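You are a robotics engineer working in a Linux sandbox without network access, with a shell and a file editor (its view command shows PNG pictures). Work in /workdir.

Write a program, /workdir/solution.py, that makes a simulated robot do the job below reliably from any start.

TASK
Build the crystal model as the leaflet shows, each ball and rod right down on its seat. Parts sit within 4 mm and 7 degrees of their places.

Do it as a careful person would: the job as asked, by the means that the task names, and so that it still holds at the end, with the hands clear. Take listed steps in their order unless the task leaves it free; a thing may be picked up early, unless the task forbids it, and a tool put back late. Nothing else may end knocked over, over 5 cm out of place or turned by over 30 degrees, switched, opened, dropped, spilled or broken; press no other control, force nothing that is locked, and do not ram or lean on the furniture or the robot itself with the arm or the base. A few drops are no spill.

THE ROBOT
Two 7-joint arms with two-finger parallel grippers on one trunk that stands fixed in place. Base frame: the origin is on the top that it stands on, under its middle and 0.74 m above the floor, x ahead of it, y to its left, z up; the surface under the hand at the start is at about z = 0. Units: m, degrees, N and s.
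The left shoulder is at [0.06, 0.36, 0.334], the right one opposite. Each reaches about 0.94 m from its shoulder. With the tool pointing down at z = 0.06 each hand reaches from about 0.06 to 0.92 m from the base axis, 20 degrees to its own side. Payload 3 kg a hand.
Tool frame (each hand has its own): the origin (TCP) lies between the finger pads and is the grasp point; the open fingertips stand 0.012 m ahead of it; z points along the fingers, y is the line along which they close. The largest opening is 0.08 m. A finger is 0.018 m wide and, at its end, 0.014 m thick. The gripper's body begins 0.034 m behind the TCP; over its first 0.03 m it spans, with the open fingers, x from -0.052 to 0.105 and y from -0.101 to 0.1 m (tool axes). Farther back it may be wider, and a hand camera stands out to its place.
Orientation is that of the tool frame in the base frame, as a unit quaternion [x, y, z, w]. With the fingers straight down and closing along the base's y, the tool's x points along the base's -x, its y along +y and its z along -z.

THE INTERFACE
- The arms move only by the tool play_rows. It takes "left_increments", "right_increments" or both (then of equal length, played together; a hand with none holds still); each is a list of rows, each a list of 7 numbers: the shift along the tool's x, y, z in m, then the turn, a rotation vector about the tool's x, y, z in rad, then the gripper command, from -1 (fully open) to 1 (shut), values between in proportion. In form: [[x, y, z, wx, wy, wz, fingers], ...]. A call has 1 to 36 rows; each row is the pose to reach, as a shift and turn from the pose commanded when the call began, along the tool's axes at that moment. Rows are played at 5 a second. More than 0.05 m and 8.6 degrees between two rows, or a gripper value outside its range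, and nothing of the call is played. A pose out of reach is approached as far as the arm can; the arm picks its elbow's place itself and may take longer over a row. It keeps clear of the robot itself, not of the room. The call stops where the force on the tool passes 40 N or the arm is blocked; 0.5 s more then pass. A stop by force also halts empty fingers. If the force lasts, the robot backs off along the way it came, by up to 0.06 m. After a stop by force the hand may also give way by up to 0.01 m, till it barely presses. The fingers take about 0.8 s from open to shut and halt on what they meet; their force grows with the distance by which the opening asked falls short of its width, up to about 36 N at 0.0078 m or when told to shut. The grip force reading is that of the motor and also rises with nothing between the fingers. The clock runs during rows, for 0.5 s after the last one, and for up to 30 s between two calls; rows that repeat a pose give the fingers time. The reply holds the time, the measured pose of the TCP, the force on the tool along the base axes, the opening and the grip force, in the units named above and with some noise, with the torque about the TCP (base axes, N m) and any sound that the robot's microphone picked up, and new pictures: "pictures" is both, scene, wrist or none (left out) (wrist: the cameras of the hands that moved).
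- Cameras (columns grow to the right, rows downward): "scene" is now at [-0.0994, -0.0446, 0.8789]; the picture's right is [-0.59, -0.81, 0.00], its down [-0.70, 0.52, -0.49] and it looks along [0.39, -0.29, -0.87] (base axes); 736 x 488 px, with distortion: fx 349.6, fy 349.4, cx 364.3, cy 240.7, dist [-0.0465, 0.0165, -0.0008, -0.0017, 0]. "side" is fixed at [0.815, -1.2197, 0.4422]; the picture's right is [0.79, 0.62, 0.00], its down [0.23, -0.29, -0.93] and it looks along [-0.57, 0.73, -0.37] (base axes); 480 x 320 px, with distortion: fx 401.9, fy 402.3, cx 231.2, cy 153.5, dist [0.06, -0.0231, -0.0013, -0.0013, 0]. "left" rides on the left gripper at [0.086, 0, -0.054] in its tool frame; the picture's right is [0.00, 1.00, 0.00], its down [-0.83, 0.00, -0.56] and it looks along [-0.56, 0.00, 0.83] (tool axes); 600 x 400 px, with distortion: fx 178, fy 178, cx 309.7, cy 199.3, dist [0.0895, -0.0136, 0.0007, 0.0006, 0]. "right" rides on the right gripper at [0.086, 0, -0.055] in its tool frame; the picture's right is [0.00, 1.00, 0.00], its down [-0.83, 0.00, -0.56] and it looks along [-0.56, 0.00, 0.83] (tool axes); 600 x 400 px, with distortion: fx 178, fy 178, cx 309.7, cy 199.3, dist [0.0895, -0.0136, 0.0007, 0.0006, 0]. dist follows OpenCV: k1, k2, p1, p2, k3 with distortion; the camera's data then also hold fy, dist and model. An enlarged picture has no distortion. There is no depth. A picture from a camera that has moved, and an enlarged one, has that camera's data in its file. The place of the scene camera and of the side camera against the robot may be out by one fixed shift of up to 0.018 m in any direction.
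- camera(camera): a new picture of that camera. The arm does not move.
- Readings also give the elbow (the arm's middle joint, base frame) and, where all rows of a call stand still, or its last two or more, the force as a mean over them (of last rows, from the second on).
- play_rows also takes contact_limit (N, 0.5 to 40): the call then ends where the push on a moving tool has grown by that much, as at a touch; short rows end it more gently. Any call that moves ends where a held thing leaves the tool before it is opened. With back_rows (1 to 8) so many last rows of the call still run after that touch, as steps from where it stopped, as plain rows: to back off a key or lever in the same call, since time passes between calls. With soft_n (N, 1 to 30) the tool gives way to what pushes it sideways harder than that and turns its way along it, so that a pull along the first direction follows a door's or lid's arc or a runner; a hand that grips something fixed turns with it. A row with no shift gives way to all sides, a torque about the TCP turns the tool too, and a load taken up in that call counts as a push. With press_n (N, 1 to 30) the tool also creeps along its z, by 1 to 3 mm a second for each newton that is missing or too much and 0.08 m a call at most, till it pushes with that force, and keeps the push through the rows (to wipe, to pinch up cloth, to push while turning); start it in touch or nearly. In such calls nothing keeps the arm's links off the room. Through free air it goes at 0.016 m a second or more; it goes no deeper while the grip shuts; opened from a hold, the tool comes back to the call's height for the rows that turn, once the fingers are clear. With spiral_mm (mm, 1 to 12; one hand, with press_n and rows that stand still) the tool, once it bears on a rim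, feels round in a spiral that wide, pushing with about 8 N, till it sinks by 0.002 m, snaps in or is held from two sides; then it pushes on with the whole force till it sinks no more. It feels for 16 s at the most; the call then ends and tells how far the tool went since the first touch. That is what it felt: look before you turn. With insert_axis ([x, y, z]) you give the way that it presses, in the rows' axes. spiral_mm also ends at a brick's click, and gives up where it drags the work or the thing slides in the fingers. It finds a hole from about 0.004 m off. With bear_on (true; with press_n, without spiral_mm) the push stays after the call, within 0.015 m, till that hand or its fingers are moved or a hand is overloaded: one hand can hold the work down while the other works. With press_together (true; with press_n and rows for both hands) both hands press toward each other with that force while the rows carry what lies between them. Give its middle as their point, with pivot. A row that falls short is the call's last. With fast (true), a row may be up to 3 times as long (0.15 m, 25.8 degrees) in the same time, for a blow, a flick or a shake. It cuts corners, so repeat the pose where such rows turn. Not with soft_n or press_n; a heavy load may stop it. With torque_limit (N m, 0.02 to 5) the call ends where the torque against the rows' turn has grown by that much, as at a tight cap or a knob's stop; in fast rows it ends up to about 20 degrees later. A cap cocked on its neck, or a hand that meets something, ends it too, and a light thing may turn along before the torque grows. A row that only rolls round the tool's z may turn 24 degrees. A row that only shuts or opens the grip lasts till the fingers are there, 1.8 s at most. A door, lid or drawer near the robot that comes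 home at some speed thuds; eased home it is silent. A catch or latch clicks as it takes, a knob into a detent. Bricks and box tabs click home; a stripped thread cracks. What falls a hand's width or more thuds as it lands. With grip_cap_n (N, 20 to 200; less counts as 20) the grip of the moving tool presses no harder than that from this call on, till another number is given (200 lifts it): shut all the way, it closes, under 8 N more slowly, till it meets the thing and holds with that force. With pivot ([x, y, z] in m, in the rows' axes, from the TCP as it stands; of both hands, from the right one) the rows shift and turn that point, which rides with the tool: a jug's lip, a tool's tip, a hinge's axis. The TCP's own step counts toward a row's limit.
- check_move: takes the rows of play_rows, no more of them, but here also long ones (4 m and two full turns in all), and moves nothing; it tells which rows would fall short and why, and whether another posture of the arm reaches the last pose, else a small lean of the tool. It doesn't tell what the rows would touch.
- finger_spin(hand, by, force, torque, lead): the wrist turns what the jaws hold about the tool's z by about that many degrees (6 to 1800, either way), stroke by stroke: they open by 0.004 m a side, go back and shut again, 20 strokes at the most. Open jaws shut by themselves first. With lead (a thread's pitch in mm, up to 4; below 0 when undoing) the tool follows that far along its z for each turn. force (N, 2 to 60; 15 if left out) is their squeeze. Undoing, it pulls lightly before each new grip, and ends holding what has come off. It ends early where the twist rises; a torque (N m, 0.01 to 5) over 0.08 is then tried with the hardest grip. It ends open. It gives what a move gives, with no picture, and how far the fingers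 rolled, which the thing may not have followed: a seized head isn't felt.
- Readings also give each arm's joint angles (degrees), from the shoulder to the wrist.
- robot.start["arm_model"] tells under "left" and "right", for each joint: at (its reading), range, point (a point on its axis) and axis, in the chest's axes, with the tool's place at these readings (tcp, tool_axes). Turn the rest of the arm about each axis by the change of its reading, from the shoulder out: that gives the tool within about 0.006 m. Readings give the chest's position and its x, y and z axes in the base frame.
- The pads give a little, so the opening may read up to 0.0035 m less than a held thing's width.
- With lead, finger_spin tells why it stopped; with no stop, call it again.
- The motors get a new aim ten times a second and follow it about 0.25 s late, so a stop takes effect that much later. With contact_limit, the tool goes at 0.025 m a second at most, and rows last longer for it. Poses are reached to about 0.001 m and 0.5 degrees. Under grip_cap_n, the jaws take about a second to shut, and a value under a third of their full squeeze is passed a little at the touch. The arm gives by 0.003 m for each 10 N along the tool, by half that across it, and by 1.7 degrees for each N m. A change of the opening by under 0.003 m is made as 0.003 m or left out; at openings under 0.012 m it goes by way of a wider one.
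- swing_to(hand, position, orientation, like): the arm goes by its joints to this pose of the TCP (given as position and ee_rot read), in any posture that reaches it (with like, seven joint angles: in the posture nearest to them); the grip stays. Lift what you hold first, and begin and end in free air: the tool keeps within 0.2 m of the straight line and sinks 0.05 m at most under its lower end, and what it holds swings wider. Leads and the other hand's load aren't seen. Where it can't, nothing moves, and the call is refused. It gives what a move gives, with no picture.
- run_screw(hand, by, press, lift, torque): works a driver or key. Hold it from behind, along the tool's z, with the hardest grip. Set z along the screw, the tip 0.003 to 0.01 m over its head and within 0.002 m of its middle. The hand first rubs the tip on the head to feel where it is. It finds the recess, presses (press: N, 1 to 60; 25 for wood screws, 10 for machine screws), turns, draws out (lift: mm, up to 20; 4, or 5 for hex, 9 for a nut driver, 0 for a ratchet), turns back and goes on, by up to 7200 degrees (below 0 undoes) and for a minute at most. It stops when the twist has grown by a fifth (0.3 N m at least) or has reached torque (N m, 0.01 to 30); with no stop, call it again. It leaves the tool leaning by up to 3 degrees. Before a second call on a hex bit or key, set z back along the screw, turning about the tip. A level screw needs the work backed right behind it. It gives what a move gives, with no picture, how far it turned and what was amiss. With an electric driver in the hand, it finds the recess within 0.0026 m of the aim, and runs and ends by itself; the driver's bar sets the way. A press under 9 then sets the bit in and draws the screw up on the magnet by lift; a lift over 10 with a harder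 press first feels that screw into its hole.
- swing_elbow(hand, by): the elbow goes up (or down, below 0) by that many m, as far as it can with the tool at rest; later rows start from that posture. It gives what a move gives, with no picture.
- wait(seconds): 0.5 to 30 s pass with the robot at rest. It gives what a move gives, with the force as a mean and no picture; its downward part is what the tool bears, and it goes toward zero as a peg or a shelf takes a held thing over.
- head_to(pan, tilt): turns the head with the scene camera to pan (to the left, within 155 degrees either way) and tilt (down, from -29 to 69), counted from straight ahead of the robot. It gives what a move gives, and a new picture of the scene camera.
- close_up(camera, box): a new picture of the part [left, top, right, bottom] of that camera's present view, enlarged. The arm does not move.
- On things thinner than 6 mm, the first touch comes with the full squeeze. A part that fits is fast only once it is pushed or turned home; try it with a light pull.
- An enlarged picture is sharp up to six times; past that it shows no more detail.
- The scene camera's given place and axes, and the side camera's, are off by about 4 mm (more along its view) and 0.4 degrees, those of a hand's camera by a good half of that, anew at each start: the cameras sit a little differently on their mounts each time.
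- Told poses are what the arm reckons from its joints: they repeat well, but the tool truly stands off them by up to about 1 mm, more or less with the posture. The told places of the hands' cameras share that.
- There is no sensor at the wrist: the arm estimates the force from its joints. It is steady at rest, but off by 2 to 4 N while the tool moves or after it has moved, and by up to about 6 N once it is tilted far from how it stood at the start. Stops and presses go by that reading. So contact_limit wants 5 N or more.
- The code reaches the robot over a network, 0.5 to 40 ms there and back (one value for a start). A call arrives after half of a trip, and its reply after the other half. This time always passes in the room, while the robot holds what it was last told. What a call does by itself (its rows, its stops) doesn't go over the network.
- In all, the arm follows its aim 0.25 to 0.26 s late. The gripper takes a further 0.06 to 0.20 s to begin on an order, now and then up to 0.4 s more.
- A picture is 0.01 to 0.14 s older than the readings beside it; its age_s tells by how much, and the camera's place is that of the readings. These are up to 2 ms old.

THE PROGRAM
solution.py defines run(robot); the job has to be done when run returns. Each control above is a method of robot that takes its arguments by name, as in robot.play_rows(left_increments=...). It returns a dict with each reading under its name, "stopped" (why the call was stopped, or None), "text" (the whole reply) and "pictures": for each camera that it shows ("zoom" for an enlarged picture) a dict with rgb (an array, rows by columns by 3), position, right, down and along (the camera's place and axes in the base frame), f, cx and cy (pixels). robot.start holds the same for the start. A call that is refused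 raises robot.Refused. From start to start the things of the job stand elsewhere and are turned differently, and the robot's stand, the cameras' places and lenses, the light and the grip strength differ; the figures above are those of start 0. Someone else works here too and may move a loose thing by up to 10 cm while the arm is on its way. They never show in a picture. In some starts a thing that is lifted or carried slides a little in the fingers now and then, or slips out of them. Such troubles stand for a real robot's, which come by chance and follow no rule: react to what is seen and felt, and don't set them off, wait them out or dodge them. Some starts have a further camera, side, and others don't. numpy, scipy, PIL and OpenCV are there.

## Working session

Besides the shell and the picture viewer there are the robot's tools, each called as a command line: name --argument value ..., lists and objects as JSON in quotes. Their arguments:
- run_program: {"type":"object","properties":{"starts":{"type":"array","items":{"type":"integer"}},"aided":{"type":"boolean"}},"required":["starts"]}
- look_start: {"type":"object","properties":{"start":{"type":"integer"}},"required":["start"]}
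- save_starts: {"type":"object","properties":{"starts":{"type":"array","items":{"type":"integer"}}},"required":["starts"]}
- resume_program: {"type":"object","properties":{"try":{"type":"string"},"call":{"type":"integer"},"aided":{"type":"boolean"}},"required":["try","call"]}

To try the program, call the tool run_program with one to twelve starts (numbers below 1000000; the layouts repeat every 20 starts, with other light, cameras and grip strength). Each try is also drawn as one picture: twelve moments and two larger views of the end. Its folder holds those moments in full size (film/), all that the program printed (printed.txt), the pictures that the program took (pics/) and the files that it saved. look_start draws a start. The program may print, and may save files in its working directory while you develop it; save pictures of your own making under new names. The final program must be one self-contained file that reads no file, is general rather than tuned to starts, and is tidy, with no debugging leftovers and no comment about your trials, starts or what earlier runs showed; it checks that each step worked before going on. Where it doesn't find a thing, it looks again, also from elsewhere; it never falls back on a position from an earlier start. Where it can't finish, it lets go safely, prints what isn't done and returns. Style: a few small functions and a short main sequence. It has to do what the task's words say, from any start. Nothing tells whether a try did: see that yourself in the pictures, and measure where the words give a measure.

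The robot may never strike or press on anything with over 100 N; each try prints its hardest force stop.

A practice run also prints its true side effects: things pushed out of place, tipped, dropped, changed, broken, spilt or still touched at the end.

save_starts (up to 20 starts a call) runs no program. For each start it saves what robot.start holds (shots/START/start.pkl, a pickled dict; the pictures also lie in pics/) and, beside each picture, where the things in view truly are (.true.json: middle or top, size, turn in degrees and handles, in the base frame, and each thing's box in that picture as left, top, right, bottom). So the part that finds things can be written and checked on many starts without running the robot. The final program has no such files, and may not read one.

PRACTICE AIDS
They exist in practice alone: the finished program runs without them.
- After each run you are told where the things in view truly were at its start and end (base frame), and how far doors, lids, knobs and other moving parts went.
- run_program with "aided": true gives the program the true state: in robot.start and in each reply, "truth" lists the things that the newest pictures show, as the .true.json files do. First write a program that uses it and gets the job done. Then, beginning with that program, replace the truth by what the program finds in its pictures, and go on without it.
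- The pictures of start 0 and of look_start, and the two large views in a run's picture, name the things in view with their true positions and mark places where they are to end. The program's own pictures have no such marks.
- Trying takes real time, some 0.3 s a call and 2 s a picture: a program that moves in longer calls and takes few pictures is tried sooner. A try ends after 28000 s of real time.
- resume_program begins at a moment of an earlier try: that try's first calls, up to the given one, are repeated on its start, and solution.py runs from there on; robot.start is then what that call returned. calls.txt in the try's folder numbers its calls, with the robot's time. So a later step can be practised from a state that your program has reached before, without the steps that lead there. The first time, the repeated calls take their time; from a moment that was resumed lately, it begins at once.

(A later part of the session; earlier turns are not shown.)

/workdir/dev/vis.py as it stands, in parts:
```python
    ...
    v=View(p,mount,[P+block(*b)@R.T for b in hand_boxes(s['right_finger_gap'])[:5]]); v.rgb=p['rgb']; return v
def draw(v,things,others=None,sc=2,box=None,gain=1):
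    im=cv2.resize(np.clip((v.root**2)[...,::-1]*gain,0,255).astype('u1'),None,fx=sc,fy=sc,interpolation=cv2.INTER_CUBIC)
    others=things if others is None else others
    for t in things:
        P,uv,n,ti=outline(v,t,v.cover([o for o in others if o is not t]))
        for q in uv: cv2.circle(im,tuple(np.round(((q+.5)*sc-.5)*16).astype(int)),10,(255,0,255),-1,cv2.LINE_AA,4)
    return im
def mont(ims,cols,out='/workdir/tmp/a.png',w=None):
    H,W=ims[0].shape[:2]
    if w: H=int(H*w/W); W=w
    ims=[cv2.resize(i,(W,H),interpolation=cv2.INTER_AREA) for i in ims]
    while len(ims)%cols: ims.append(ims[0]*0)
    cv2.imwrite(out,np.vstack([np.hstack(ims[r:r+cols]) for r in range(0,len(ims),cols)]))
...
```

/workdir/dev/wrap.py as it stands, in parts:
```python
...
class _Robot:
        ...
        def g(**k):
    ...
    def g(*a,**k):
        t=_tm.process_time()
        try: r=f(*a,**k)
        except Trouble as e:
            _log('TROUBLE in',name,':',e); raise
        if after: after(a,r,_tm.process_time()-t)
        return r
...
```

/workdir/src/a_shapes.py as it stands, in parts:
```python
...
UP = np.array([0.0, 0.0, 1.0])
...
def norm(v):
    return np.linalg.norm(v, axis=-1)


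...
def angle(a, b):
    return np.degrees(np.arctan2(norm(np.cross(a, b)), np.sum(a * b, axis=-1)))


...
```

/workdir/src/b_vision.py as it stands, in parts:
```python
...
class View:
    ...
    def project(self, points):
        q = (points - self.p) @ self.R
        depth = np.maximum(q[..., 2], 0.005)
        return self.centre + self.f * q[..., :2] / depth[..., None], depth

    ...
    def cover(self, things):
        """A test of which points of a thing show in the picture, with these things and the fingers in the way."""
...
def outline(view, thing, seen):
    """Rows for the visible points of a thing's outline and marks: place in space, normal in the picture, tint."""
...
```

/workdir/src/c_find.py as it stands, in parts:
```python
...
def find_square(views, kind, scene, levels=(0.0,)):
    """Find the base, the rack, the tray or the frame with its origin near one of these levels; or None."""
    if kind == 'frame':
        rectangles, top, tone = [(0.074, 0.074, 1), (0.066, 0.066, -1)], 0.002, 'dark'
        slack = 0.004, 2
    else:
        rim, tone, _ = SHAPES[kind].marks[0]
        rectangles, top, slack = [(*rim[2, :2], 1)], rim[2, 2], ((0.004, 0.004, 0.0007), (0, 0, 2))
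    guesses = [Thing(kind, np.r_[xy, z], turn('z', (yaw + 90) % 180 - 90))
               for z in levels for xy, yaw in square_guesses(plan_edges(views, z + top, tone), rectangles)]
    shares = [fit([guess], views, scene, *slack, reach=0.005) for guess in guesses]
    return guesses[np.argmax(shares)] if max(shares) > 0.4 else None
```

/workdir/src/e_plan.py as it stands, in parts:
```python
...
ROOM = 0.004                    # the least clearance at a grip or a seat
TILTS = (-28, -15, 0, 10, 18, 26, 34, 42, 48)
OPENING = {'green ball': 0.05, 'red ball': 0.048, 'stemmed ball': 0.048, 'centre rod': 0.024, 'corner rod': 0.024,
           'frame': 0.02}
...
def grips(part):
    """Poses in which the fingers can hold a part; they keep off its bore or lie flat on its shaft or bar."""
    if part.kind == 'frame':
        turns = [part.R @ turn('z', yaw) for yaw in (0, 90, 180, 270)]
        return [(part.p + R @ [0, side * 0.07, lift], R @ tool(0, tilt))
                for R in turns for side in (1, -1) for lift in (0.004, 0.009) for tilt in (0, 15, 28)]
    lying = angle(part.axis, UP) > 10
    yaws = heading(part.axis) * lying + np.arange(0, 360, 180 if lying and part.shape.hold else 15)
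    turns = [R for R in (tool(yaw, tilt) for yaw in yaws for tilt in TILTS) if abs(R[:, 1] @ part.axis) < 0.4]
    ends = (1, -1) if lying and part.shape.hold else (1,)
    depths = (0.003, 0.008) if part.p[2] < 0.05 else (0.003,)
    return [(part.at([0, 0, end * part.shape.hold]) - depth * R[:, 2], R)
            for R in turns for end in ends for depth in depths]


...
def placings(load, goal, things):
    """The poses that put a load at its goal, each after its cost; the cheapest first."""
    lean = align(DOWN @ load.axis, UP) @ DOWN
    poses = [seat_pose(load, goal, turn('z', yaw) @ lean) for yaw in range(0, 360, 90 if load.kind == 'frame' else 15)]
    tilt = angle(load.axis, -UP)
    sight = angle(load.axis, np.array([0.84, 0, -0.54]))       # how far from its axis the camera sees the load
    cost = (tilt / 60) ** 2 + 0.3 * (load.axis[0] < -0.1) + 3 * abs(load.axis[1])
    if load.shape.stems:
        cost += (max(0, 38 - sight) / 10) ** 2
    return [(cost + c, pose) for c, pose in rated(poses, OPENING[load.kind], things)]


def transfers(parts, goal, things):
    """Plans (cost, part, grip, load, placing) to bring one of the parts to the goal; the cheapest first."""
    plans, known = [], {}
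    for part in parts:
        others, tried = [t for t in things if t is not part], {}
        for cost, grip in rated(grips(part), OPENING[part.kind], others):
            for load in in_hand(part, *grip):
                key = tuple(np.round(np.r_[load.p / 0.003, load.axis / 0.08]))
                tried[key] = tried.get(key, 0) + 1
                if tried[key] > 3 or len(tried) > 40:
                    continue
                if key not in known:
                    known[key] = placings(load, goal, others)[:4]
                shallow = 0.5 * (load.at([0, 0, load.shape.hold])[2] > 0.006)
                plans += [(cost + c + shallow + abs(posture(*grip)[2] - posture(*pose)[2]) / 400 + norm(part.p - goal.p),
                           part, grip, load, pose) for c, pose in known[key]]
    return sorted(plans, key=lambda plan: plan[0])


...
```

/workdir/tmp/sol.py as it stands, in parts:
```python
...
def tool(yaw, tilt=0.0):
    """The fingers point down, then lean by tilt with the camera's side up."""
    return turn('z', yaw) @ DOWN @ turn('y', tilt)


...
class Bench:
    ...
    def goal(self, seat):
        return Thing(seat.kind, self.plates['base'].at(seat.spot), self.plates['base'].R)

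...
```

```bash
    print(f"[{_S['n']:4d} {_S['t']:6.1f}]",*a,file=_LOGF); _LOGF.flush()
def _mm(v): return '('+' '.join(f'{x*1e3:.1f}' for x in v)+')'
class _Robot:
    def __init__(s,r): s._r=r; s.start=r.start; s.Refused=r.Refused
    def __getattr__(s,name):
        f=getattr(s._r,name)
        def g(**k):
            _S['n']+=1
            try: r=f(**k)
            except s._r.Refused as e:
                _log('REFUSED',name,e); raise
            if 'clock' in r: _S['t']=r['clock']
            if r.get('truth'): _S['truth']=r['truth']
            extra=[l for l in r['text'].split('\n') if l and not l.startswith(('left_','right_','chest','head','clock'))]
            if name=='play_rows' and 'right_increments' in k:
                _log('  play',len(k['right_increments']),{a:b for a,b in k.items() if a!='right_increments'} or '',_mm(r['right_position']),'F',r['right_force'],'gap',r['right_finger_gap'],r['stopped'] or '',extra or '')
            elif name=='check_move' and 'every row is in reach' not in r['text']: _log('  check',r['text'][:260].replace('\n',' '))
            elif name=='close_up': r['pictures']['zoom']['call']=_S['n']
            return r
        return g
_V0=View.__init__
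def _vinit(s,picture,mount,fingers=()):
    _V0(s,picture,mount,fingers); s.meta={k:v for k,v in picture.items() if k!='rgb'}; s.mount=mount
View.__init__=_vinit
def _pack(t): return (t.kind,t.p.copy(),t.R.copy())
def _truth(t):
    key={'base':'base','frame':'frame','stemmed ball':'stemmed'}.get(t.kind,t.kind); c=t.at([0,0,{'base':.018,'stemmed ball':-.04125}.get(t.kind,0)])
    T=[x for x in _S['truth'] if key in x['name'] and (t.kind!='red ball' or 'stemmed' not in x['name']) and norm(np.array(x['centre'])-c)<.025]
    return f"true-est {_mm(np.array(T[0]['centre'])-c)} tilt {T[0]['tilt']}" if T else ''
_fit0=fit
def fit(things,views,scene,shift,twist,reach=0.003,axes=np.eye(3),mount=None):
    who=_sys._getframe(1).f_code.co_name; b=things[0].copy()
    rec=dict(who=who,n=_S['n'],things=[scene.index(t) if t in scene else _pack(t) for t in things],scene=[_pack(t) for t in scene],views=[(v.meta,v.fingers,v.mount.copy()) for v in views],args=(shift,twist,reach,axes))
    s=_fit0(things,views,scene,shift,twist,reach,axes,mount); t=things[0]
    rec['after']=[_pack(x) for x in things]; rec['share']=s
    if who not in ('find_square','<listcomp>','find_rods','identify','find_lying'):
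        _REC.append(rec); _log(f'#{len(_REC)-1}',who,t.kind,f'share {s:.2f} d',_mm((t.p-b.p)@axes),'rot',np.round(np.degrees(Rot.from_matrix(t.R@b.R.T).as_rotvec())@axes,1),f'tilt {angle(t.axis,UP):.1f}',_truth(t))
    return s
def _wrap(name,after=None):
    f=globals()[name]
    def g(*a,**k):
        t=_tm.process_time()
        try: r=f(*a,**k)
        except Trouble as e:
            _log('TROUBLE in',name,':',e); raise
        if after: after(a,r,_tm.process_time()-t)
        return r
    globals()[name]=g
def _stock(a,r,t):
    b=a[0]; _REC.append(dict(who='stock',n=_S['n'],views=[(v.meta,v.fingers,v.mount.copy()) for v in a[1]],scene=[_pack(x) for x in b.things],things=[],after=[]))
    _log(f'#{len(_REC)-1} STOCK cpu {t:.1f} mount',_mm(b.arm.mount),{k:sum(x.kind==k for x in b.loose) for k in OPENING},'built',len(b.built),[(x.kind,_mm(x.p),round(angle(x.axis,UP))) for x in b.loose if angle(x.axis,UP)>2])
_wrap('take_stock',_stock)
_wrap('take',lambda a,r,t:_log(f'TOOK {a[1].kind} cpu {t:.1f} posture',np.round(posture(*a[0].arm.pose),2),'load',_mm(a[0].arm.load.p)))
_wrap('put',lambda a,r,t:_log(f'PUT {a[1].kind} {len(a[0].built)} cpu {t:.1f} posture',np.round(posture(*a[0].arm.pose),2)))
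_wrap('press_home',lambda a,r,t:_log(f'  short {r*1e3:.1f}'))
_run0=run
def run(robot):
    np.set_printoptions(suppress=True,linewidth=200)
    try: _run0(_Robot(robot))
    except Exception:
        _log(_tb.format_exc()); raise
    finally: _pk.dump(_REC,open('rec.pkl','wb'))
E
cat > dev/mk.sh <<'E'
#!/bin/bash
cd /workdir; cat src/*.py > solution.py; [ "$1" = clean ] || cat dev/wrap.py >> solution.py; python3 -m py_compile solution.py && wc -l solution.py
E
chmod +x dev/mk.sh; dev/mk.sh
cat > tmp/t8.py <<'E'
import sys; sys.path.insert(0,'dev')
from vis import *
MS=pickle.load(open('tmp/ms.pkl','rb'))
class A:
    def held(s): return []
for k in map(int,sys.argv[1:]):
    L=load(f'sv/{k}'); m=MS[k]
    views=[mkview(*L[n],m) for n in ('s0','s1','s2','o0','o1','w1')]
    b=Bench(A()); t=time.time(); take_stock(b,views)
    print(k,{kk:sum(x.kind==kk for x in b.loose) for kk in OPENING},[(x.kind,x.p,round(angle(x.axis,UP))) for x in b.loose if angle(x.axis,UP)>2],f'{time.time()-t:.1f}')
    for step in LEAFLET:
        for seat in sorted(step,key=lambda s:radius(b.goal(s).p)):
            t=time.time(); P=transfers([x for x in b.loose if x.kind==seat.kind],b.goal(seat),b.things)
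            if not P: print('   NONE',seat); b.built[seat]=b.goal(seat); continue
            c,part,g,ld,pl=P[0]; b.loose.remove(part)
            cl=clearance([g],OPENING[seat.kind],b.things)[0],clearance([pl],OPENING[seat.kind],b.things)[0]
            if c>2.5 or '-v' in sys.argv or len(sys.argv)==2: print(f'   {seat.kind:13s} c={c:.1f} n={len(P)} pick',posture(*g)[:3].round(2),f'{angle(g[1][:,2],-UP):.0f} put',posture(*pl)[:3].round(2),f'{angle(pl[1][:,2],-UP):.0f}',np.round(np.array(cl)*1e3),f'{time.time()-t:.1f}s')
            b.built[seat]=b.goal(seat)
E
python3 tmp/t8.py 0
```

```text
1137 solution.py
0 {'green ball': 8, 'red ball': 2, 'stemmed ball': 4, 'centre rod': 1, 'corner rod': 4, 'frame': 1} [('frame', array([ 0.1878, -0.7658,  0.0171]), 3)] 8.3
   green ball    c=2.9 n=36 pick [  0.57 -65.54 -69.46] 48 put [  0.15 -32.41 -12.59] 48 [10. 11.] 1.7s
   red ball      c=2.1 n=192 pick [  0.53 -62.11  17.11] 18 put [  0.24 -35.13  20.13] 18 [ 8. 14.] 0.6s
   green ball    c=0.9 n=796 pick [  0.56 -57.33  -2.67] 18 put [  0.25 -58.47  -1.53] 18 [13. 14.] 1.8s
   green ball    c=1.1 n=832 pick [  0.6  -60.25  30.25] 10 put [  0.27 -13.74 -16.26] 10 [13. 15.] 1.7s
   green ball    c=1.1 n=612 pick [  0.43 -44.81  89.81] 0 put [  0.34 -36.78  66.78] 0 [ 9. 11.] 1.4s
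   centre rod    c=0.6 n=52 pick [ 0.22 34.88 -4.88] 18 put [  0.24 -35.37  -9.63] 18 [13. 83.] 0.1s
   stemmed ball  c=3.7 n=43 pick [  0.25   8.61 -53.61] 34 put [  0.19 -49.37 -55.63] 34 [14. 17.] 0.4s
   stemmed ball  c=1.9 n=66 pick [ 0.32 42.83 47.17] 26 put [  0.2  -19.65  49.65] 26 [19. 18.] 0.3s
   stemmed ball  c=0.4 n=204 pick [ 0.29 33.49 26.51] 10 put [  0.29 -45.97  15.97] 10 [23. 17.] 0.3s
   stemmed ball  c=0.3 n=96 pick [ 0.26 22.   -7.  ] 10 put [  0.3 -26.6  -3.4] 10 [46. 22.] 0.2s
   corner rod    c=6.7 n=25 pick [ 0.25 61.25 28.75] 42 put [  0.14 -31.65  16.65] 42 [43. 11.] 0.2s
   corner rod    c=1.2 n=84 pick [ 0.2  51.96 -6.96] 26 put [  0.25 -58.46  -1.54] 26 [29. 28.] 0.2s
   corner rod    c=3.6 n=40 pick [ 0.16 37.71  7.29] 34 put [  0.27 -13.57  13.57] 34 [29. 31.] 0.1s
   corner rod    c=7.1 n=20 pick [ 0.13 15.59 14.41] 42 put [  0.34 -36.65  21.65] 42 [23. 34.] 0.1s
   NONE Seat(kind='frame', spot=(0, 0, 0.16), depth=0.018)
   green ball    c=2.5 n=28 pick [  0.47 -49.02  94.02] 48 put [  0.15 -32.41 -12.59] 48 [ 9. 12.] 1.3s
   red ball      c=1.2 n=184 pick [  0.51 -53.78  23.78] 18 put [  0.24 -35.13  20.13] 18 [11. 19.] 0.6s
   green ball    c=1.2 n=420 pick [  0.48 -59.    -1.  ] 26 put [  0.25 -58.08  28.08] 26 [11. 16.] 1.2s
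   green ball    c=1.3 n=356 pick [  0.39 -50.14 140.14] 10 put [  0.27 -13.45  43.45] 10 [16. 13.] 1.0s
   green ball    c=0.8 n=228 pick [  0.44 -54.99  24.99] 10 put [  0.34 -36.75   6.75] 10 [14. 14.] 0.7s
```

```bash
cd /workdir && sed -i 's/        slack = 0.004, 2$/        slack = (0.004, 0.004, 0.0003), (0.05, 0.05, 2)/' src/c_find.py && python3 tmp/t8.py 1 3 9 12 15 16 19 18 2>&1 | cut -c1-250; cat > tmp/t9.py <<'E'
import sys; sys.path.insert(0,'dev')
from vis import *
E
python3 - <<'E'
s=open('/workdir/dev/vis.py').read()
i=s.index('def draw'); j=s.index('def mont')
s=s[:i]+'''def draw(v,things,scene=None,sc=2,gain=1,color=(255,0,255),im=None):
    if im is None: im=cv2.resize(np.clip((v.root**2)[...,::-1]*gain,0,255).astype('u1'),None,fx=sc,fy=sc,interpolation=cv2.INTER_CUBIC)
    seen=v.cover(things if scene is None else scene)
    for t in things:
        for q in v.project(outline(v,t,seen)[:,:3])[0]: cv2.circle(im,tuple(np.round(((q+.5)*sc-.5)*16).astype(int)),12,color,-1,cv2.LINE_AA,4)
    return im
'''+s[j:]
open('/workdir/dev/vis.py','w').write(s)
E
```

```text
1 {'green ball': 8, 'red ball': 2, 'stemmed ball': 4, 'centre rod': 1, 'corner rod': 4, 'frame': 1} [('stemmed ball', array([ 0.3308, -0.0565,  0.0166]), 95)] 8.1
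   stemmed ball  c=3.3 n=80 pick [  0.41  48.09 -11.05] 48 put [  0.34 -22.47 157.47] 47 [ 9. 14.] 0.6s
   corner rod    c=3.2 n=36 pick [ 0.17 15.37 14.63] 34 put [  0.37 -31.34  16.34] 34 [28. 34.] 0.1s
   NONE Seat(kind='frame', spot=(0, 0, 0.16), depth=0.018)
   NONE Seat(kind='red ball', spot=(0, 0, 0.1805), depth=0.014)
   green ball    c=3.7 n=40 pick [  0.44 -54.12   9.12] 0 put [  0.3  -10.58 -19.42] 0 [ 4. 13.] 0.7s
   green ball    c=3.6 n=20 pick [  0.48 -58.17  13.17] 0 put [  0.37 -31.42   1.42] 0 [ 4. 13.] 0.3s
3 {'green ball': 8, 'red ball': 2, 'stemmed ball': 4, 'centre rod': 1, 'corner rod': 4, 'frame': 1} [] 7.9
   NONE Seat(kind='stemmed ball', spot=(-0.07, 0, 0.1105), depth=0.012)
   corner rod    c=3.6 n=71 pick [  0.23  10.02 -10.02] 34 put [  0.16 -20.75   5.75] 34 [14. 18.] 0.4s
   NONE Seat(kind='frame', spot=(0, 0, 0.16), depth=0.018)
   green ball    c=2.6 n=100 pick [  0.64 -53.77  83.77] 42 put [  0.16 -21.61 -23.39] 42 [ 9. 13.] 1.1s
9 {'green ball': 8, 'red ball': 2, 'stemmed ball': 4, 'centre rod': 1, 'corner rod': 4, 'frame': 1} [] 8.0
   green ball    c=2.8 n=151 pick [  0.47 -38.05  83.05] 34 put [  0.19 -22.42  -7.58] 34 [ 7. 12.] 1.8s
   NONE Seat(kind='frame', spot=(0, 0, 0.16), depth=0.018)
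12 {'green ball': 8, 'red ball': 2, 'stemmed ball': 4, 'centre rod': 1, 'corner rod': 4, 'frame': 1} [('green ball', array([ 0.3432, -0.6112,  0.0195]), 62), ('stemmed ball', array([ 0.3687, -0.1285,  0.0445]), 66)] 7.6
   stemmed ball  c=4.0 n=32 pick [ 0.39 37.19 39.79] 26 put [  0.41 -14.54  29.54] 92 [12. 15.] 0.2s
   NONE Seat(kind='frame', spot=(0, 0, 0.16), depth=0.018)
   green ball    c=3.6 n=16 pick [  0.38 -41.95 137.81] 28 put [  0.44 -22.84  82.84] 34 [ 5. 14.] 0.1s
15 {'green ball': 8, 'red ball': 2, 'stemmed ball': 4, 'centre rod': 1, 'corner rod': 4, 'frame': 1} [] 6.3
   stemmed ball  c=7.9 n=18 pick [  0.33   6.63 -66.63] 42 put [  0.18 -35.96 -69.04] 42 [22. 11.] 0.3s
   corner rod    c=3.2 n=86 pick [  0.21  10.91 -40.91] 34 put [  0.16 -12.96  -2.04] 34 [14. 13.] 0.3s
   NONE Seat(kind='frame', spot=(0, 0, 0.16), depth=0.018)
16 {'green ball': 7, 'red ball': 2, 'stemmed ball': 4, 'centre rod': 1, 'corner rod': 4, 'frame': 1} [('stemmed ball', array([ 0.3764, -0.0202,  0.0169]), 81)] 6.1
   stemmed ball  c=2.8 n=101 pick [ 0.47 47.52 41.1 ] 48 put [  0.35 -26.58 146.58] 33 [10. 12.] 0.5s
   NONE Seat(kind='frame', spot=(0, 0, 0.16), depth=0.018)
   NONE Seat(kind='green ball', spot=(-0.07, -0.07, 0.1805), depth=0.01)
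19 {'green ball': 8, 'red ball': 2, 'stemmed ball': 4, 'centre rod': 1, 'corner rod': 4, 'frame': 1} [] 6.0
   NONE Seat(kind='stemmed ball', spot=(0, 0.07, 0.1105), depth=0.012)
   corner rod    c=7.2 n=39 pick [  0.19  32.67 -32.67] 42 put [  0.14 -37.83  -7.17] 42 [14.  9.] 0.2s
   corner rod    c=3.9 n=36 pick [ 0.16 14.98 30.02] 34 put [  0.34 -31.26  31.26] 34 [15. 34.] 0.1s
   NONE Seat(kind='frame', spot=(0, 0, 0.16), depth=0.018)
18 {'green ball': 8, 'red ball': 2, 'stemmed ball': 4, 'centre rod': 1, 'corner rod': 4, 'frame': 1} [] 6.0
   frame         c=3.6 n=6 pick [  0.46 -56.99  60.21] 0 put [  0.36 -17.87  16.23] 0 [ 5. 25.] 0.0s
```

```bash
cd /workdir && python3 - <<'E'
s=open('src/e_plan.py').read()
s=s.replace("TILTS = (-28, -15, 0, 10, 18, 26, 34, 42, 48)","TILTS = (-65, -54, -44, -34, -26, -15, 0, 10, 18, 26, 34, 42, 48, 58, 70)")
s=s.replace("for lift in (0.004, 0.009)","for lift in (0.003, 0.0105)")
s=s.replace("""    turns = [R for R in (tool(yaw, tilt) for yaw in yaws for tilt in TILTS) if abs(R[:, 1] @ part.axis) < 0.4]
""","""    tilts = [tilt for tilt in TILTS if -30 < tilt < 50 or part.p[2] > 0.05]
    turns = [R for R in (tool(yaw, tilt) for yaw in yaws for tilt in tilts) if abs(R[:, 1] @ part.axis) < 0.4]
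""")
s=s.replace("""    plans, known = [], {}
    for part in parts:
        others, tried = [t for t in things if t is not part], {}
""","""    plans, known = [], {}
    for part in parts:
        others, tried = [t for t in things if t is not part], {}
        order = sum(30 * norm(part.p - t.p) for t in others if t.kind == 'frame' and 'stemmed' not in part.kind
                    and 'ball' in part.kind and t.p[2] < 0.1)       # balls beside the frame go first, to make room
""")
s=s.replace("/ 400 + norm(part.p - goal.p),","/ 400 + order,")
s=s.replace("cost += (max(0, 38 - sight) / 10) ** 2","cost += np.clip((38 - sight) / 8, 0, 2) ** 2")
open('src/e_plan.py','w').write(s)
s=open('tmp/t8.py').read()
s=s.replace("if c>2.5 or","c-=sum(30*norm(part.p-x.p) for x in b.loose if x.kind=='frame')*(seat.kind in('green ball','red ball'))\n            if c>3.5 or seat.kind=='frame' or").replace('{angle(g[1][:,2],-UP):.0f}','{angle(g[1][:,2],-UP)*np.sign(g[1][2,0]):.0f}').replace('{angle(pl[1][:,2],-UP):.0f}','{angle(pl[1][:,2],-UP)*np.sign(pl[1][2,0]):.0f}').replace("print(k,{kk:sum(x.kind==kk for x in b.loose) for kk in OPENING},","print(k,len(b.loose),")
open('tmp/t8.py','w').write(s)
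E
(python3 tmp/t8.py 0 1 2 3 4 5 6 7 8 9 > tmp/o1.txt &  python3 tmp/t8.py 10 11 12 13 14 15 16 17 18 19 > tmp/o2.txt; wait); cat tmp/o1.txt tmp/o2.txt | cut -c1-150
```

```text
0 20 [] 5.6
   corner rod    c=3.8 n=48 pick [  0.13  15.13 164.87] -44 put [  0.34 -37.1  112.1 ] -44 [ 7. 24.] 0.1s
   frame         c=0.8 n=16 pick [  0.45 -64.01 -28.43] -0 put [  0.3  -26.6  -58.67] -0 [13. 27.] 0.0s
1 20 [('stemmed ball', array([ 0.3308, -0.0565,  0.0166]), 95)] 5.7
   frame         c=3.3 n=3 pick [  0.5  -73.66  70.32] -0 put [  0.32 -39.4   47.63] -0 [ 4. 27.] 0.0s
2 20 [] 6.4
   frame         c=0.8 n=27 pick [  0.55 -57.83 -35.53] 15 put [  0.27 -20.93  18.11] 15 [13. 25.] 0.1s
3 20 [] 7.9
   NONE Seat(kind='stemmed ball', spot=(-0.07, 0, 0.1105), depth=0.012)
   corner rod    c=3.7 n=99 pick [  0.23   9.7  110.3 ] -34 put [  0.16 -20.91 170.91] -34 [23.  8.] 0.6s
   frame         c=0.9 n=22 pick [  0.49 -55.98 143.92] 0 put [  0.31 -23.99 113.45] -0 [14. 27.] 0.1s
4 20 [] 7.6
   frame         c=0.9 n=27 pick [  0.5  -55.79 -34.29] 15 put [  0.26 -16.18  17.83] 15 [12. 25.] 0.1s
5 20 [] 8.7
   stemmed ball  c=3.9 n=36 pick [  0.33   6.65 113.35] -44 put [  0.22 -36.99 126.99] -44 [22.  5.] 0.7s
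   frame         c=0.9 n=22 pick [  0.51 -54.8  145.64] 0 put [  0.34 -22.42 112.52] -0 [14. 27.] 0.1s
6 20 [] 10.3
   frame         c=0.8 n=27 pick [  0.48 -58.38 -28.  ] 15 put [  0.26 -12.39  20.54] 15 [13. 25.] 0.1s
7 20 [] 8.7
   green ball    c=4.6 n=5 pick [  0.57 -38.36  83.36] 48 put [  0.22 -26.64 -18.36] 48 [10.  4.] 1.9s
   frame         c=0.9 n=24 pick [  0.57 -54.02 142.69] -0 put [  0.37 -27.41 114.84] -0 [14. 27.] 0.1s
8 20 [] 8.8
   frame         c=0.8 n=27 pick [  0.56 -54.72 -39.71] 0 put [  0.29 -18.56  16.7 ] -0 [14. 27.] 0.1s
9 20 [] 8.0
   frame         c=0.9 n=22 pick [  0.49 -56.32 -30.48] 15 put [  0.25 -15.59  17.69] 15 [12. 25.] 0.1s
10 20 [] 5.7
   frame         c=0.8 n=33 pick [  0.54 -58.86 -31.15] -0 put [  0.29 -23.94  22.08] -0 [14. 27.] 0.1s
11 20 [] 5.9
   frame         c=0.8 n=30 pick [  0.56 -57.15 -34.1 ] -0 put [  0.38 -32.43 -58.66] -0 [14. 27.] 0.1s
12 20 [('green ball', array([ 0.3432, -0.6112,  0.0195]), 62), ('stemmed ball', array([ 0.3687, -0.1285,  0.0445]), 66)] 6.7
   stemmed ball  c=3.7 n=32 pick [ 0.39 37.19 39.79] 26 put [  0.41 -14.54  29.54] 92 [12. 15.] 0.3s
   frame         c=0.7 n=33 pick [  0.5  -57.47 -31.7 ] 0 put [ 0.32 -9.66 21.05] -0 [14. 27.] 0.1s
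13 20 [] 7.7
   frame         c=0.6 n=27 pick [  0.48 -58.84 -32.75] -0 put [  0.31 -13.1   -0.68] -0 [14. 27.] 0.1s
14 20 [] 7.5
   frame         c=0.8 n=33 pick [  0.54 -58.96 -27.32] -0 put [  0.38 -28.34 -54.86] -0 [13. 26.] 0.1s
15 20 [] 8.2
   frame         c=0.9 n=21 pick [  0.48 -58.24 146.43] -0 put [  0.31 -23.58 105.47] -0 [14. 27.] 0.1s
16 19 [('stemmed ball', array([ 0.3764, -0.0202,  0.0169]), 81)] 9.1
   frame         c=0.9 n=24 pick [  0.52 -54.75 143.69] 0 put [  0.35 -26.19 114.01] -0 [14. 27.] 0.2s
   NONE Seat(kind='green ball', spot=(-0.07, -0.07, 0.1805), depth=0.01)
17 20 [] 8.8
   frame         c=0.7 n=25 pick [  0.5  -55.74 -34.51] 0 put [  0.29 -13.86   1.91] -0 [15. 27.] 0.1s
18 20 [] 9.1
   frame         c=0.7 n=42 pick [  0.56 -54.33 -32.45] -0 put [  0.36 -17.87  16.23] -0 [15. 27.] 0.1s
19 20 [] 7.8
   stemmed ball  c=6.2 n=12 pick [ 0.35 39.16 35.84] 58 put [  0.19 -19.53  34.53] 58 [28.  7.] 0.6s
   corner rod    c=3.6 n=50 pick [  0.27  54.64 125.36] -44 put [  0.14 -37.84 172.84] -44 [15.  6.] 0.5s
   frame         c=0.9 n=17 pick [  0.48 -60.67 -29.2 ] 0 put [  0.29 -22.34 -49.55] -0 [14. 27.] 0.1s
```

```bash
cd /workdir; ls; wc -l src/*.py dev/wrap.py; cat dev/mk.sh; cat src/a_shapes.py
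```

```text
__pycache__
dev
pics
runs
shots
solution.py
src
start0
sv
tmp
  218 src/a_shapes.py
  179 src/b_vision.py
  142 src/c_find.py
  134 src/d_arm.py
  125 src/e_plan.py
  274 src/f_job.py
   68 dev/wrap.py
 1140 total
#!/bin/bash
cd /workdir; cat src/*.py > solution.py; [ "$1" = clean ] || cat dev/wrap.py >> solution.py; python3 -m py_compile solution.py && wc -l solution.py
"""Build the barium titanate model of the leaflet with the right arm and its hand camera.

Every thing is a known shape whose pose is fitted to its outline in enlarged pictures. The same shapes serve to
choose grips and ways that touch nothing else. Units are m, degrees and N; poses are in the robot's base frame.
"""
import itertools
from dataclasses import dataclass, field

import cv2
import numpy as np
from scipy.spatial.transform import Rotation as Rot

UP = np.array([0.0, 0.0, 1.0])


# ---------------------------------------------------------------- geometry

def norm(v):
    return np.linalg.norm(v, axis=-1)


def unit(v):
    return v / np.maximum(norm(v), 1e-12)[..., None]


def turn(axis, degrees):
    return Rot.from_euler(axis, degrees, degrees=True).as_matrix()


def angle(a, b):
    return np.degrees(np.arctan2(norm(np.cross(a, b)), np.sum(a * b, axis=-1)))


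def heading(v):
    return np.degrees(np.arctan2(v[1], v[0]))


def align(a, b):
    """The smallest rotation that takes direction a to direction b."""
    return Rot.from_rotvec(unit(np.cross(a, b) + [1e-9, 0, 0]) * np.radians(angle(a, b))).as_matrix()


def directions(step):
    """Directions about that many degrees apart, all round."""
    k = np.arange(int(41253 / step ** 2)) + 0.5
    z = 1 - 2 * k / len(k)
    return np.vstack([UP, np.c_[np.sqrt(1 - z * z) * np.cos(2.39996 * k), np.sqrt(1 - z * z) * np.sin(2.39996 * k), z]])


def spokes(ways, n):
    """n directions square to each of these ways."""
    first = unit(np.cross(ways, [0.3, 0.9, 0.1]))
    return np.stack([np.cos(a) * first + np.sin(a) * np.cross(ways, first) for a in np.arange(n) * 2 * np.pi / n], -2)


def lathe(profile, at=(0, 0), n=24):
    a = np.linspace(0, 2 * np.pi, n, endpoint=False)
    return np.vstack([np.c_[at[0] + r * np.cos(a), at[1] + r * np.sin(a), np.full(n, z)] for r, z in profile])


def globe(r, half):
    latitude = np.linspace(-1, 1, 25) * np.arcsin(half / r)
    return lathe(zip(r * np.cos(latitude), r * np.sin(latitude)), n=48)


def block(low, high):
    return np.array(list(itertools.product(*zip(low, high))), float)


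def beads(a, b, r, step=0.006):
    """A row of spheres (x, y, z, radius) from a to b."""
    n = int(norm(np.subtract(b, a)) / step) + 2
    return np.c_[np.linspace(a, b, n), np.full(n, r)]


# ---------------------------------------------------------------- the kit

@dataclass
class Shape:
    solids: list                # convex point clouds, each with its tone
    marks: list                 # flat figures, each with its tone and the way it faces along z
    beads: np.ndarray           # spheres that fill it, to keep clear of
    width: float = 0.0          # between the fingers
    foot: float = 0.0           # from its origin down to the end that goes onto the seat
    hold: float = 0.0           # from its origin up to where it is gripped
    colour: str = ''
    radius: float = 0.0         # of its ball
    stems: tuple = ()           # spans along z of bare shaft
    box: np.ndarray = None      # the low and high corner of a slab


def bored_ball(colour, r):
    mouths = [(lathe([(0.0038, s * 0.0155)]), 'dark', s) for s in (1, -1)]
    return Shape([(globe(r, 0.0165), colour)], mouths, np.array([[0, 0, 0, r]]), 2 * r, 0.0165, 0, colour, r)


def rod(low, high, tips, colour='', r=0.0, hold=0.0):
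    """A shaft from low to high with thinner tips of the given lengths, and maybe a ball at its origin."""
    solids = [(lathe([(0.005, low), (0.005, high)]), 'metal')]
    for end, tip in zip((low, high), (-tips[0], tips[1])):
        if tip:
            profile = [(0.0035, end), (0.0035, end + tip - np.sign(tip) * 0.001), (0.0025, end + tip)]
            solids.append((lathe(profile), 'metal'))
    filling = beads([0, 0, low - tips[0] + 0.005], [0, 0, high + tips[1] - 0.005], 0.005)
    if r:
        solids.append((globe(r, r), colour))
        filling = np.vstack([filling, [0, 0, 0, r]])
    stems = [(a, b) for a, b in ((low, -r), (r, high)) if b - a > 0.02]
    return Shape(solids, [], filling, 0.01 if hold else 2 * r, tips[0] - low, hold, colour, r, stems)


def slab(x, y, top, tone, holes=(), solids=(), filling=()):
    rim = np.array([(-x, -y, top), (x, -y, top), (x, y, top), (-x, y, top)])
    marks = [(rim, tone, 1)] + [(lathe([(0.004, top)], at), 'dark', 1) for at in holes]
    filling = np.vstack([beads(rim[i - 1], rim[i], -0.002, 0.012) for i in range(4)] + list(filling))
    return Shape(list(solids), marks, filling, box=np.array([(-x, -y, 0), (x, y, top)]))


def base_plate():
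    pegs = [lathe([(0.0035, 0.024), (0.0035, 0.035), (0.0025, 0.036)], at) for at in CORNERS + MIDDLE]
    collars = [lathe([(0.0075, BASE_TOP), (0.0075, 0.024)], at) for at in CORNERS + MIDDLE]
    return slab(0.1, 0.1, BASE_TOP, 'light', EDGES, [(cloud, 'metal') for cloud in pegs + collars],
                [[[*at, z, 0.005] for at in CORNERS + MIDDLE for z in (0.025, 0.031)]])


def square_frame():
    ends = [(CORNERS[i - 1], CORNERS[i]) for i in range(4)]
    bars = [block([*np.minimum(a, b) - 0.004, -0.004], [*np.maximum(a, b) + 0.004, 0.004]) for a, b in ends]
    eyes = [lathe([(0.0095, -0.004), (0.0095, 0.004)], at) for at in CORNERS]
    filling = [beads([*a, 0], [*b, 0], 0.0055) for a, b in ends] + [[[*at, 0, 0.01] for at in CORNERS]]
    return Shape([(cloud, 'dark') for cloud in bars + eyes], [], np.vstack(filling), 0.008, 0.004)


CORNERS = [(0.07, 0.07), (-0.07, 0.07), (-0.07, -0.07), (0.07, -0.07)]
EDGES = [(0.07, 0), (0, 0.07), (-0.07, 0), (0, -0.07)]
MIDDLE = [(0, 0)]
RACK_HOLES = [(x, y) for x in (-0.06, 0.06) for y in (-0.09, -0.03, 0.03, 0.09)] + MIDDLE
RACK_TOP, TRAY_TOP, BASE_TOP, RAIL_TOP = 0.025, 0.008, 0.022, 0.017
SHAPES = {
    'green ball': bored_ball('green', 0.019),
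    'red ball': bored_ball('red', 0.018),
    'stemmed ball': rod(-0.0885, 0, (0.012, 0), 'red', 0.018),
    'centre rod': rod(-0.0535, 0.0535, (0.014, 0.014), 'blue', 0.013, hold=0.041),
    'corner rod': rod(-0.0495, 0.0495, (0.018, 0.018), hold=0.039),
    'frame': square_frame(),
    'base': base_plate(),
    'rack': slab(0.09, 0.12, RACK_TOP, 'light', RACK_HOLES),
    'tray': slab(0.145, 0.135, TRAY_TOP, 'wood',
                 filling=[beads((-0.14, y, 0.012), (0.02, y, 0.012), 0.003) for y in (-0.045, 0.045)]),
    'leaflet': slab(0.14, 0.3, 0.1, 'light'),
}


@dataclass(frozen=True)
class Seat:
    kind: str
    spot: tuple                 # of the seated part's origin, in the axes of the plate
    depth: float                # how far the part sinks from its first touch


def seats(kind, spots, z, depth):
    return [Seat(kind, (*at, z), depth) for at in spots]


LEAFLET = [
    seats('green ball', CORNERS, 0.0405, 0.012) + seats('red ball', MIDDLE, 0.0405, 0.012),
    seats('centre rod', MIDDLE, 0.1105, 0.014),
    seats('stemmed ball', EDGES, 0.1105, 0.012),
    seats('corner rod', CORNERS, 0.1065, 0.018),
    seats('frame', MIDDLE, 0.16, 0.018),
    seats('green ball', CORNERS, 0.1805, 0.01) + seats('red ball', MIDDLE, 0.1805, 0.014),
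]


@dataclass(eq=False)
class Thing:
    kind: str
    p: np.ndarray
    R: np.ndarray = field(default_factory=lambda: np.eye(3))

    @property
    def shape(self):
        return SHAPES[self.kind]

    @property
    def axis(self):
        return self.R[:, 2]

    def at(self, local):
        return self.p + np.asarray(local) @ self.R.T

    def local(self, points):
        return (points - self.p) @ self.R

    def beads(self):
        return np.c_[self.at(self.shape.beads[:, :3]), self.shape.beads[:, 3]]

    def moved(self, p, R=np.eye(3)):
        """The same thing, carried along by a frame at p with axes R."""
        return Thing(self.kind, p + R @ self.p, R @ self.R)

    def copy(self):
        return self.moved(np.zeros(3))

    def seen_from(self, p, R):
        return Thing(self.kind, (self.p - p) @ R, R.T @ self.R)


def hand_boxes(gap):
    """The gripper in its own axes, as pairs of low and high corners; the fingers come first."""
    w = gap / 2
    fingers = [((-0.009, w, -0.008), (0.009, w + 0.014, 0.012)), ((-0.011, w, -0.034), (0.011, w + 0.027, -0.008))]
    fingers += [((a[0], -b[1], a[2]), (b[0], -a[1], b[2])) for a, b in fingers]
    return np.array(fingers + [
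        ((-0.023, -0.103, -0.05), (0.023, 0.103, -0.034)), ((-0.027, -0.103, -0.07), (0.027, 0.103, -0.05)),
        ((-0.032, -0.103, -0.115), (0.032, 0.103, -0.07)), ((-0.053, -0.017, -0.086), (-0.029, 0.017, -0.043)),
        ((0.074, -0.014, -0.083), (0.11, 0.014, -0.047)), ((0.03, -0.01, -0.098), (0.08, 0.01, -0.066)),
        ((-0.045, -0.09, -0.165), (0.045, 0.045, -0.105)), ((-0.06, -0.06, -0.29), (0.06, 0.06, -0.165))])
```

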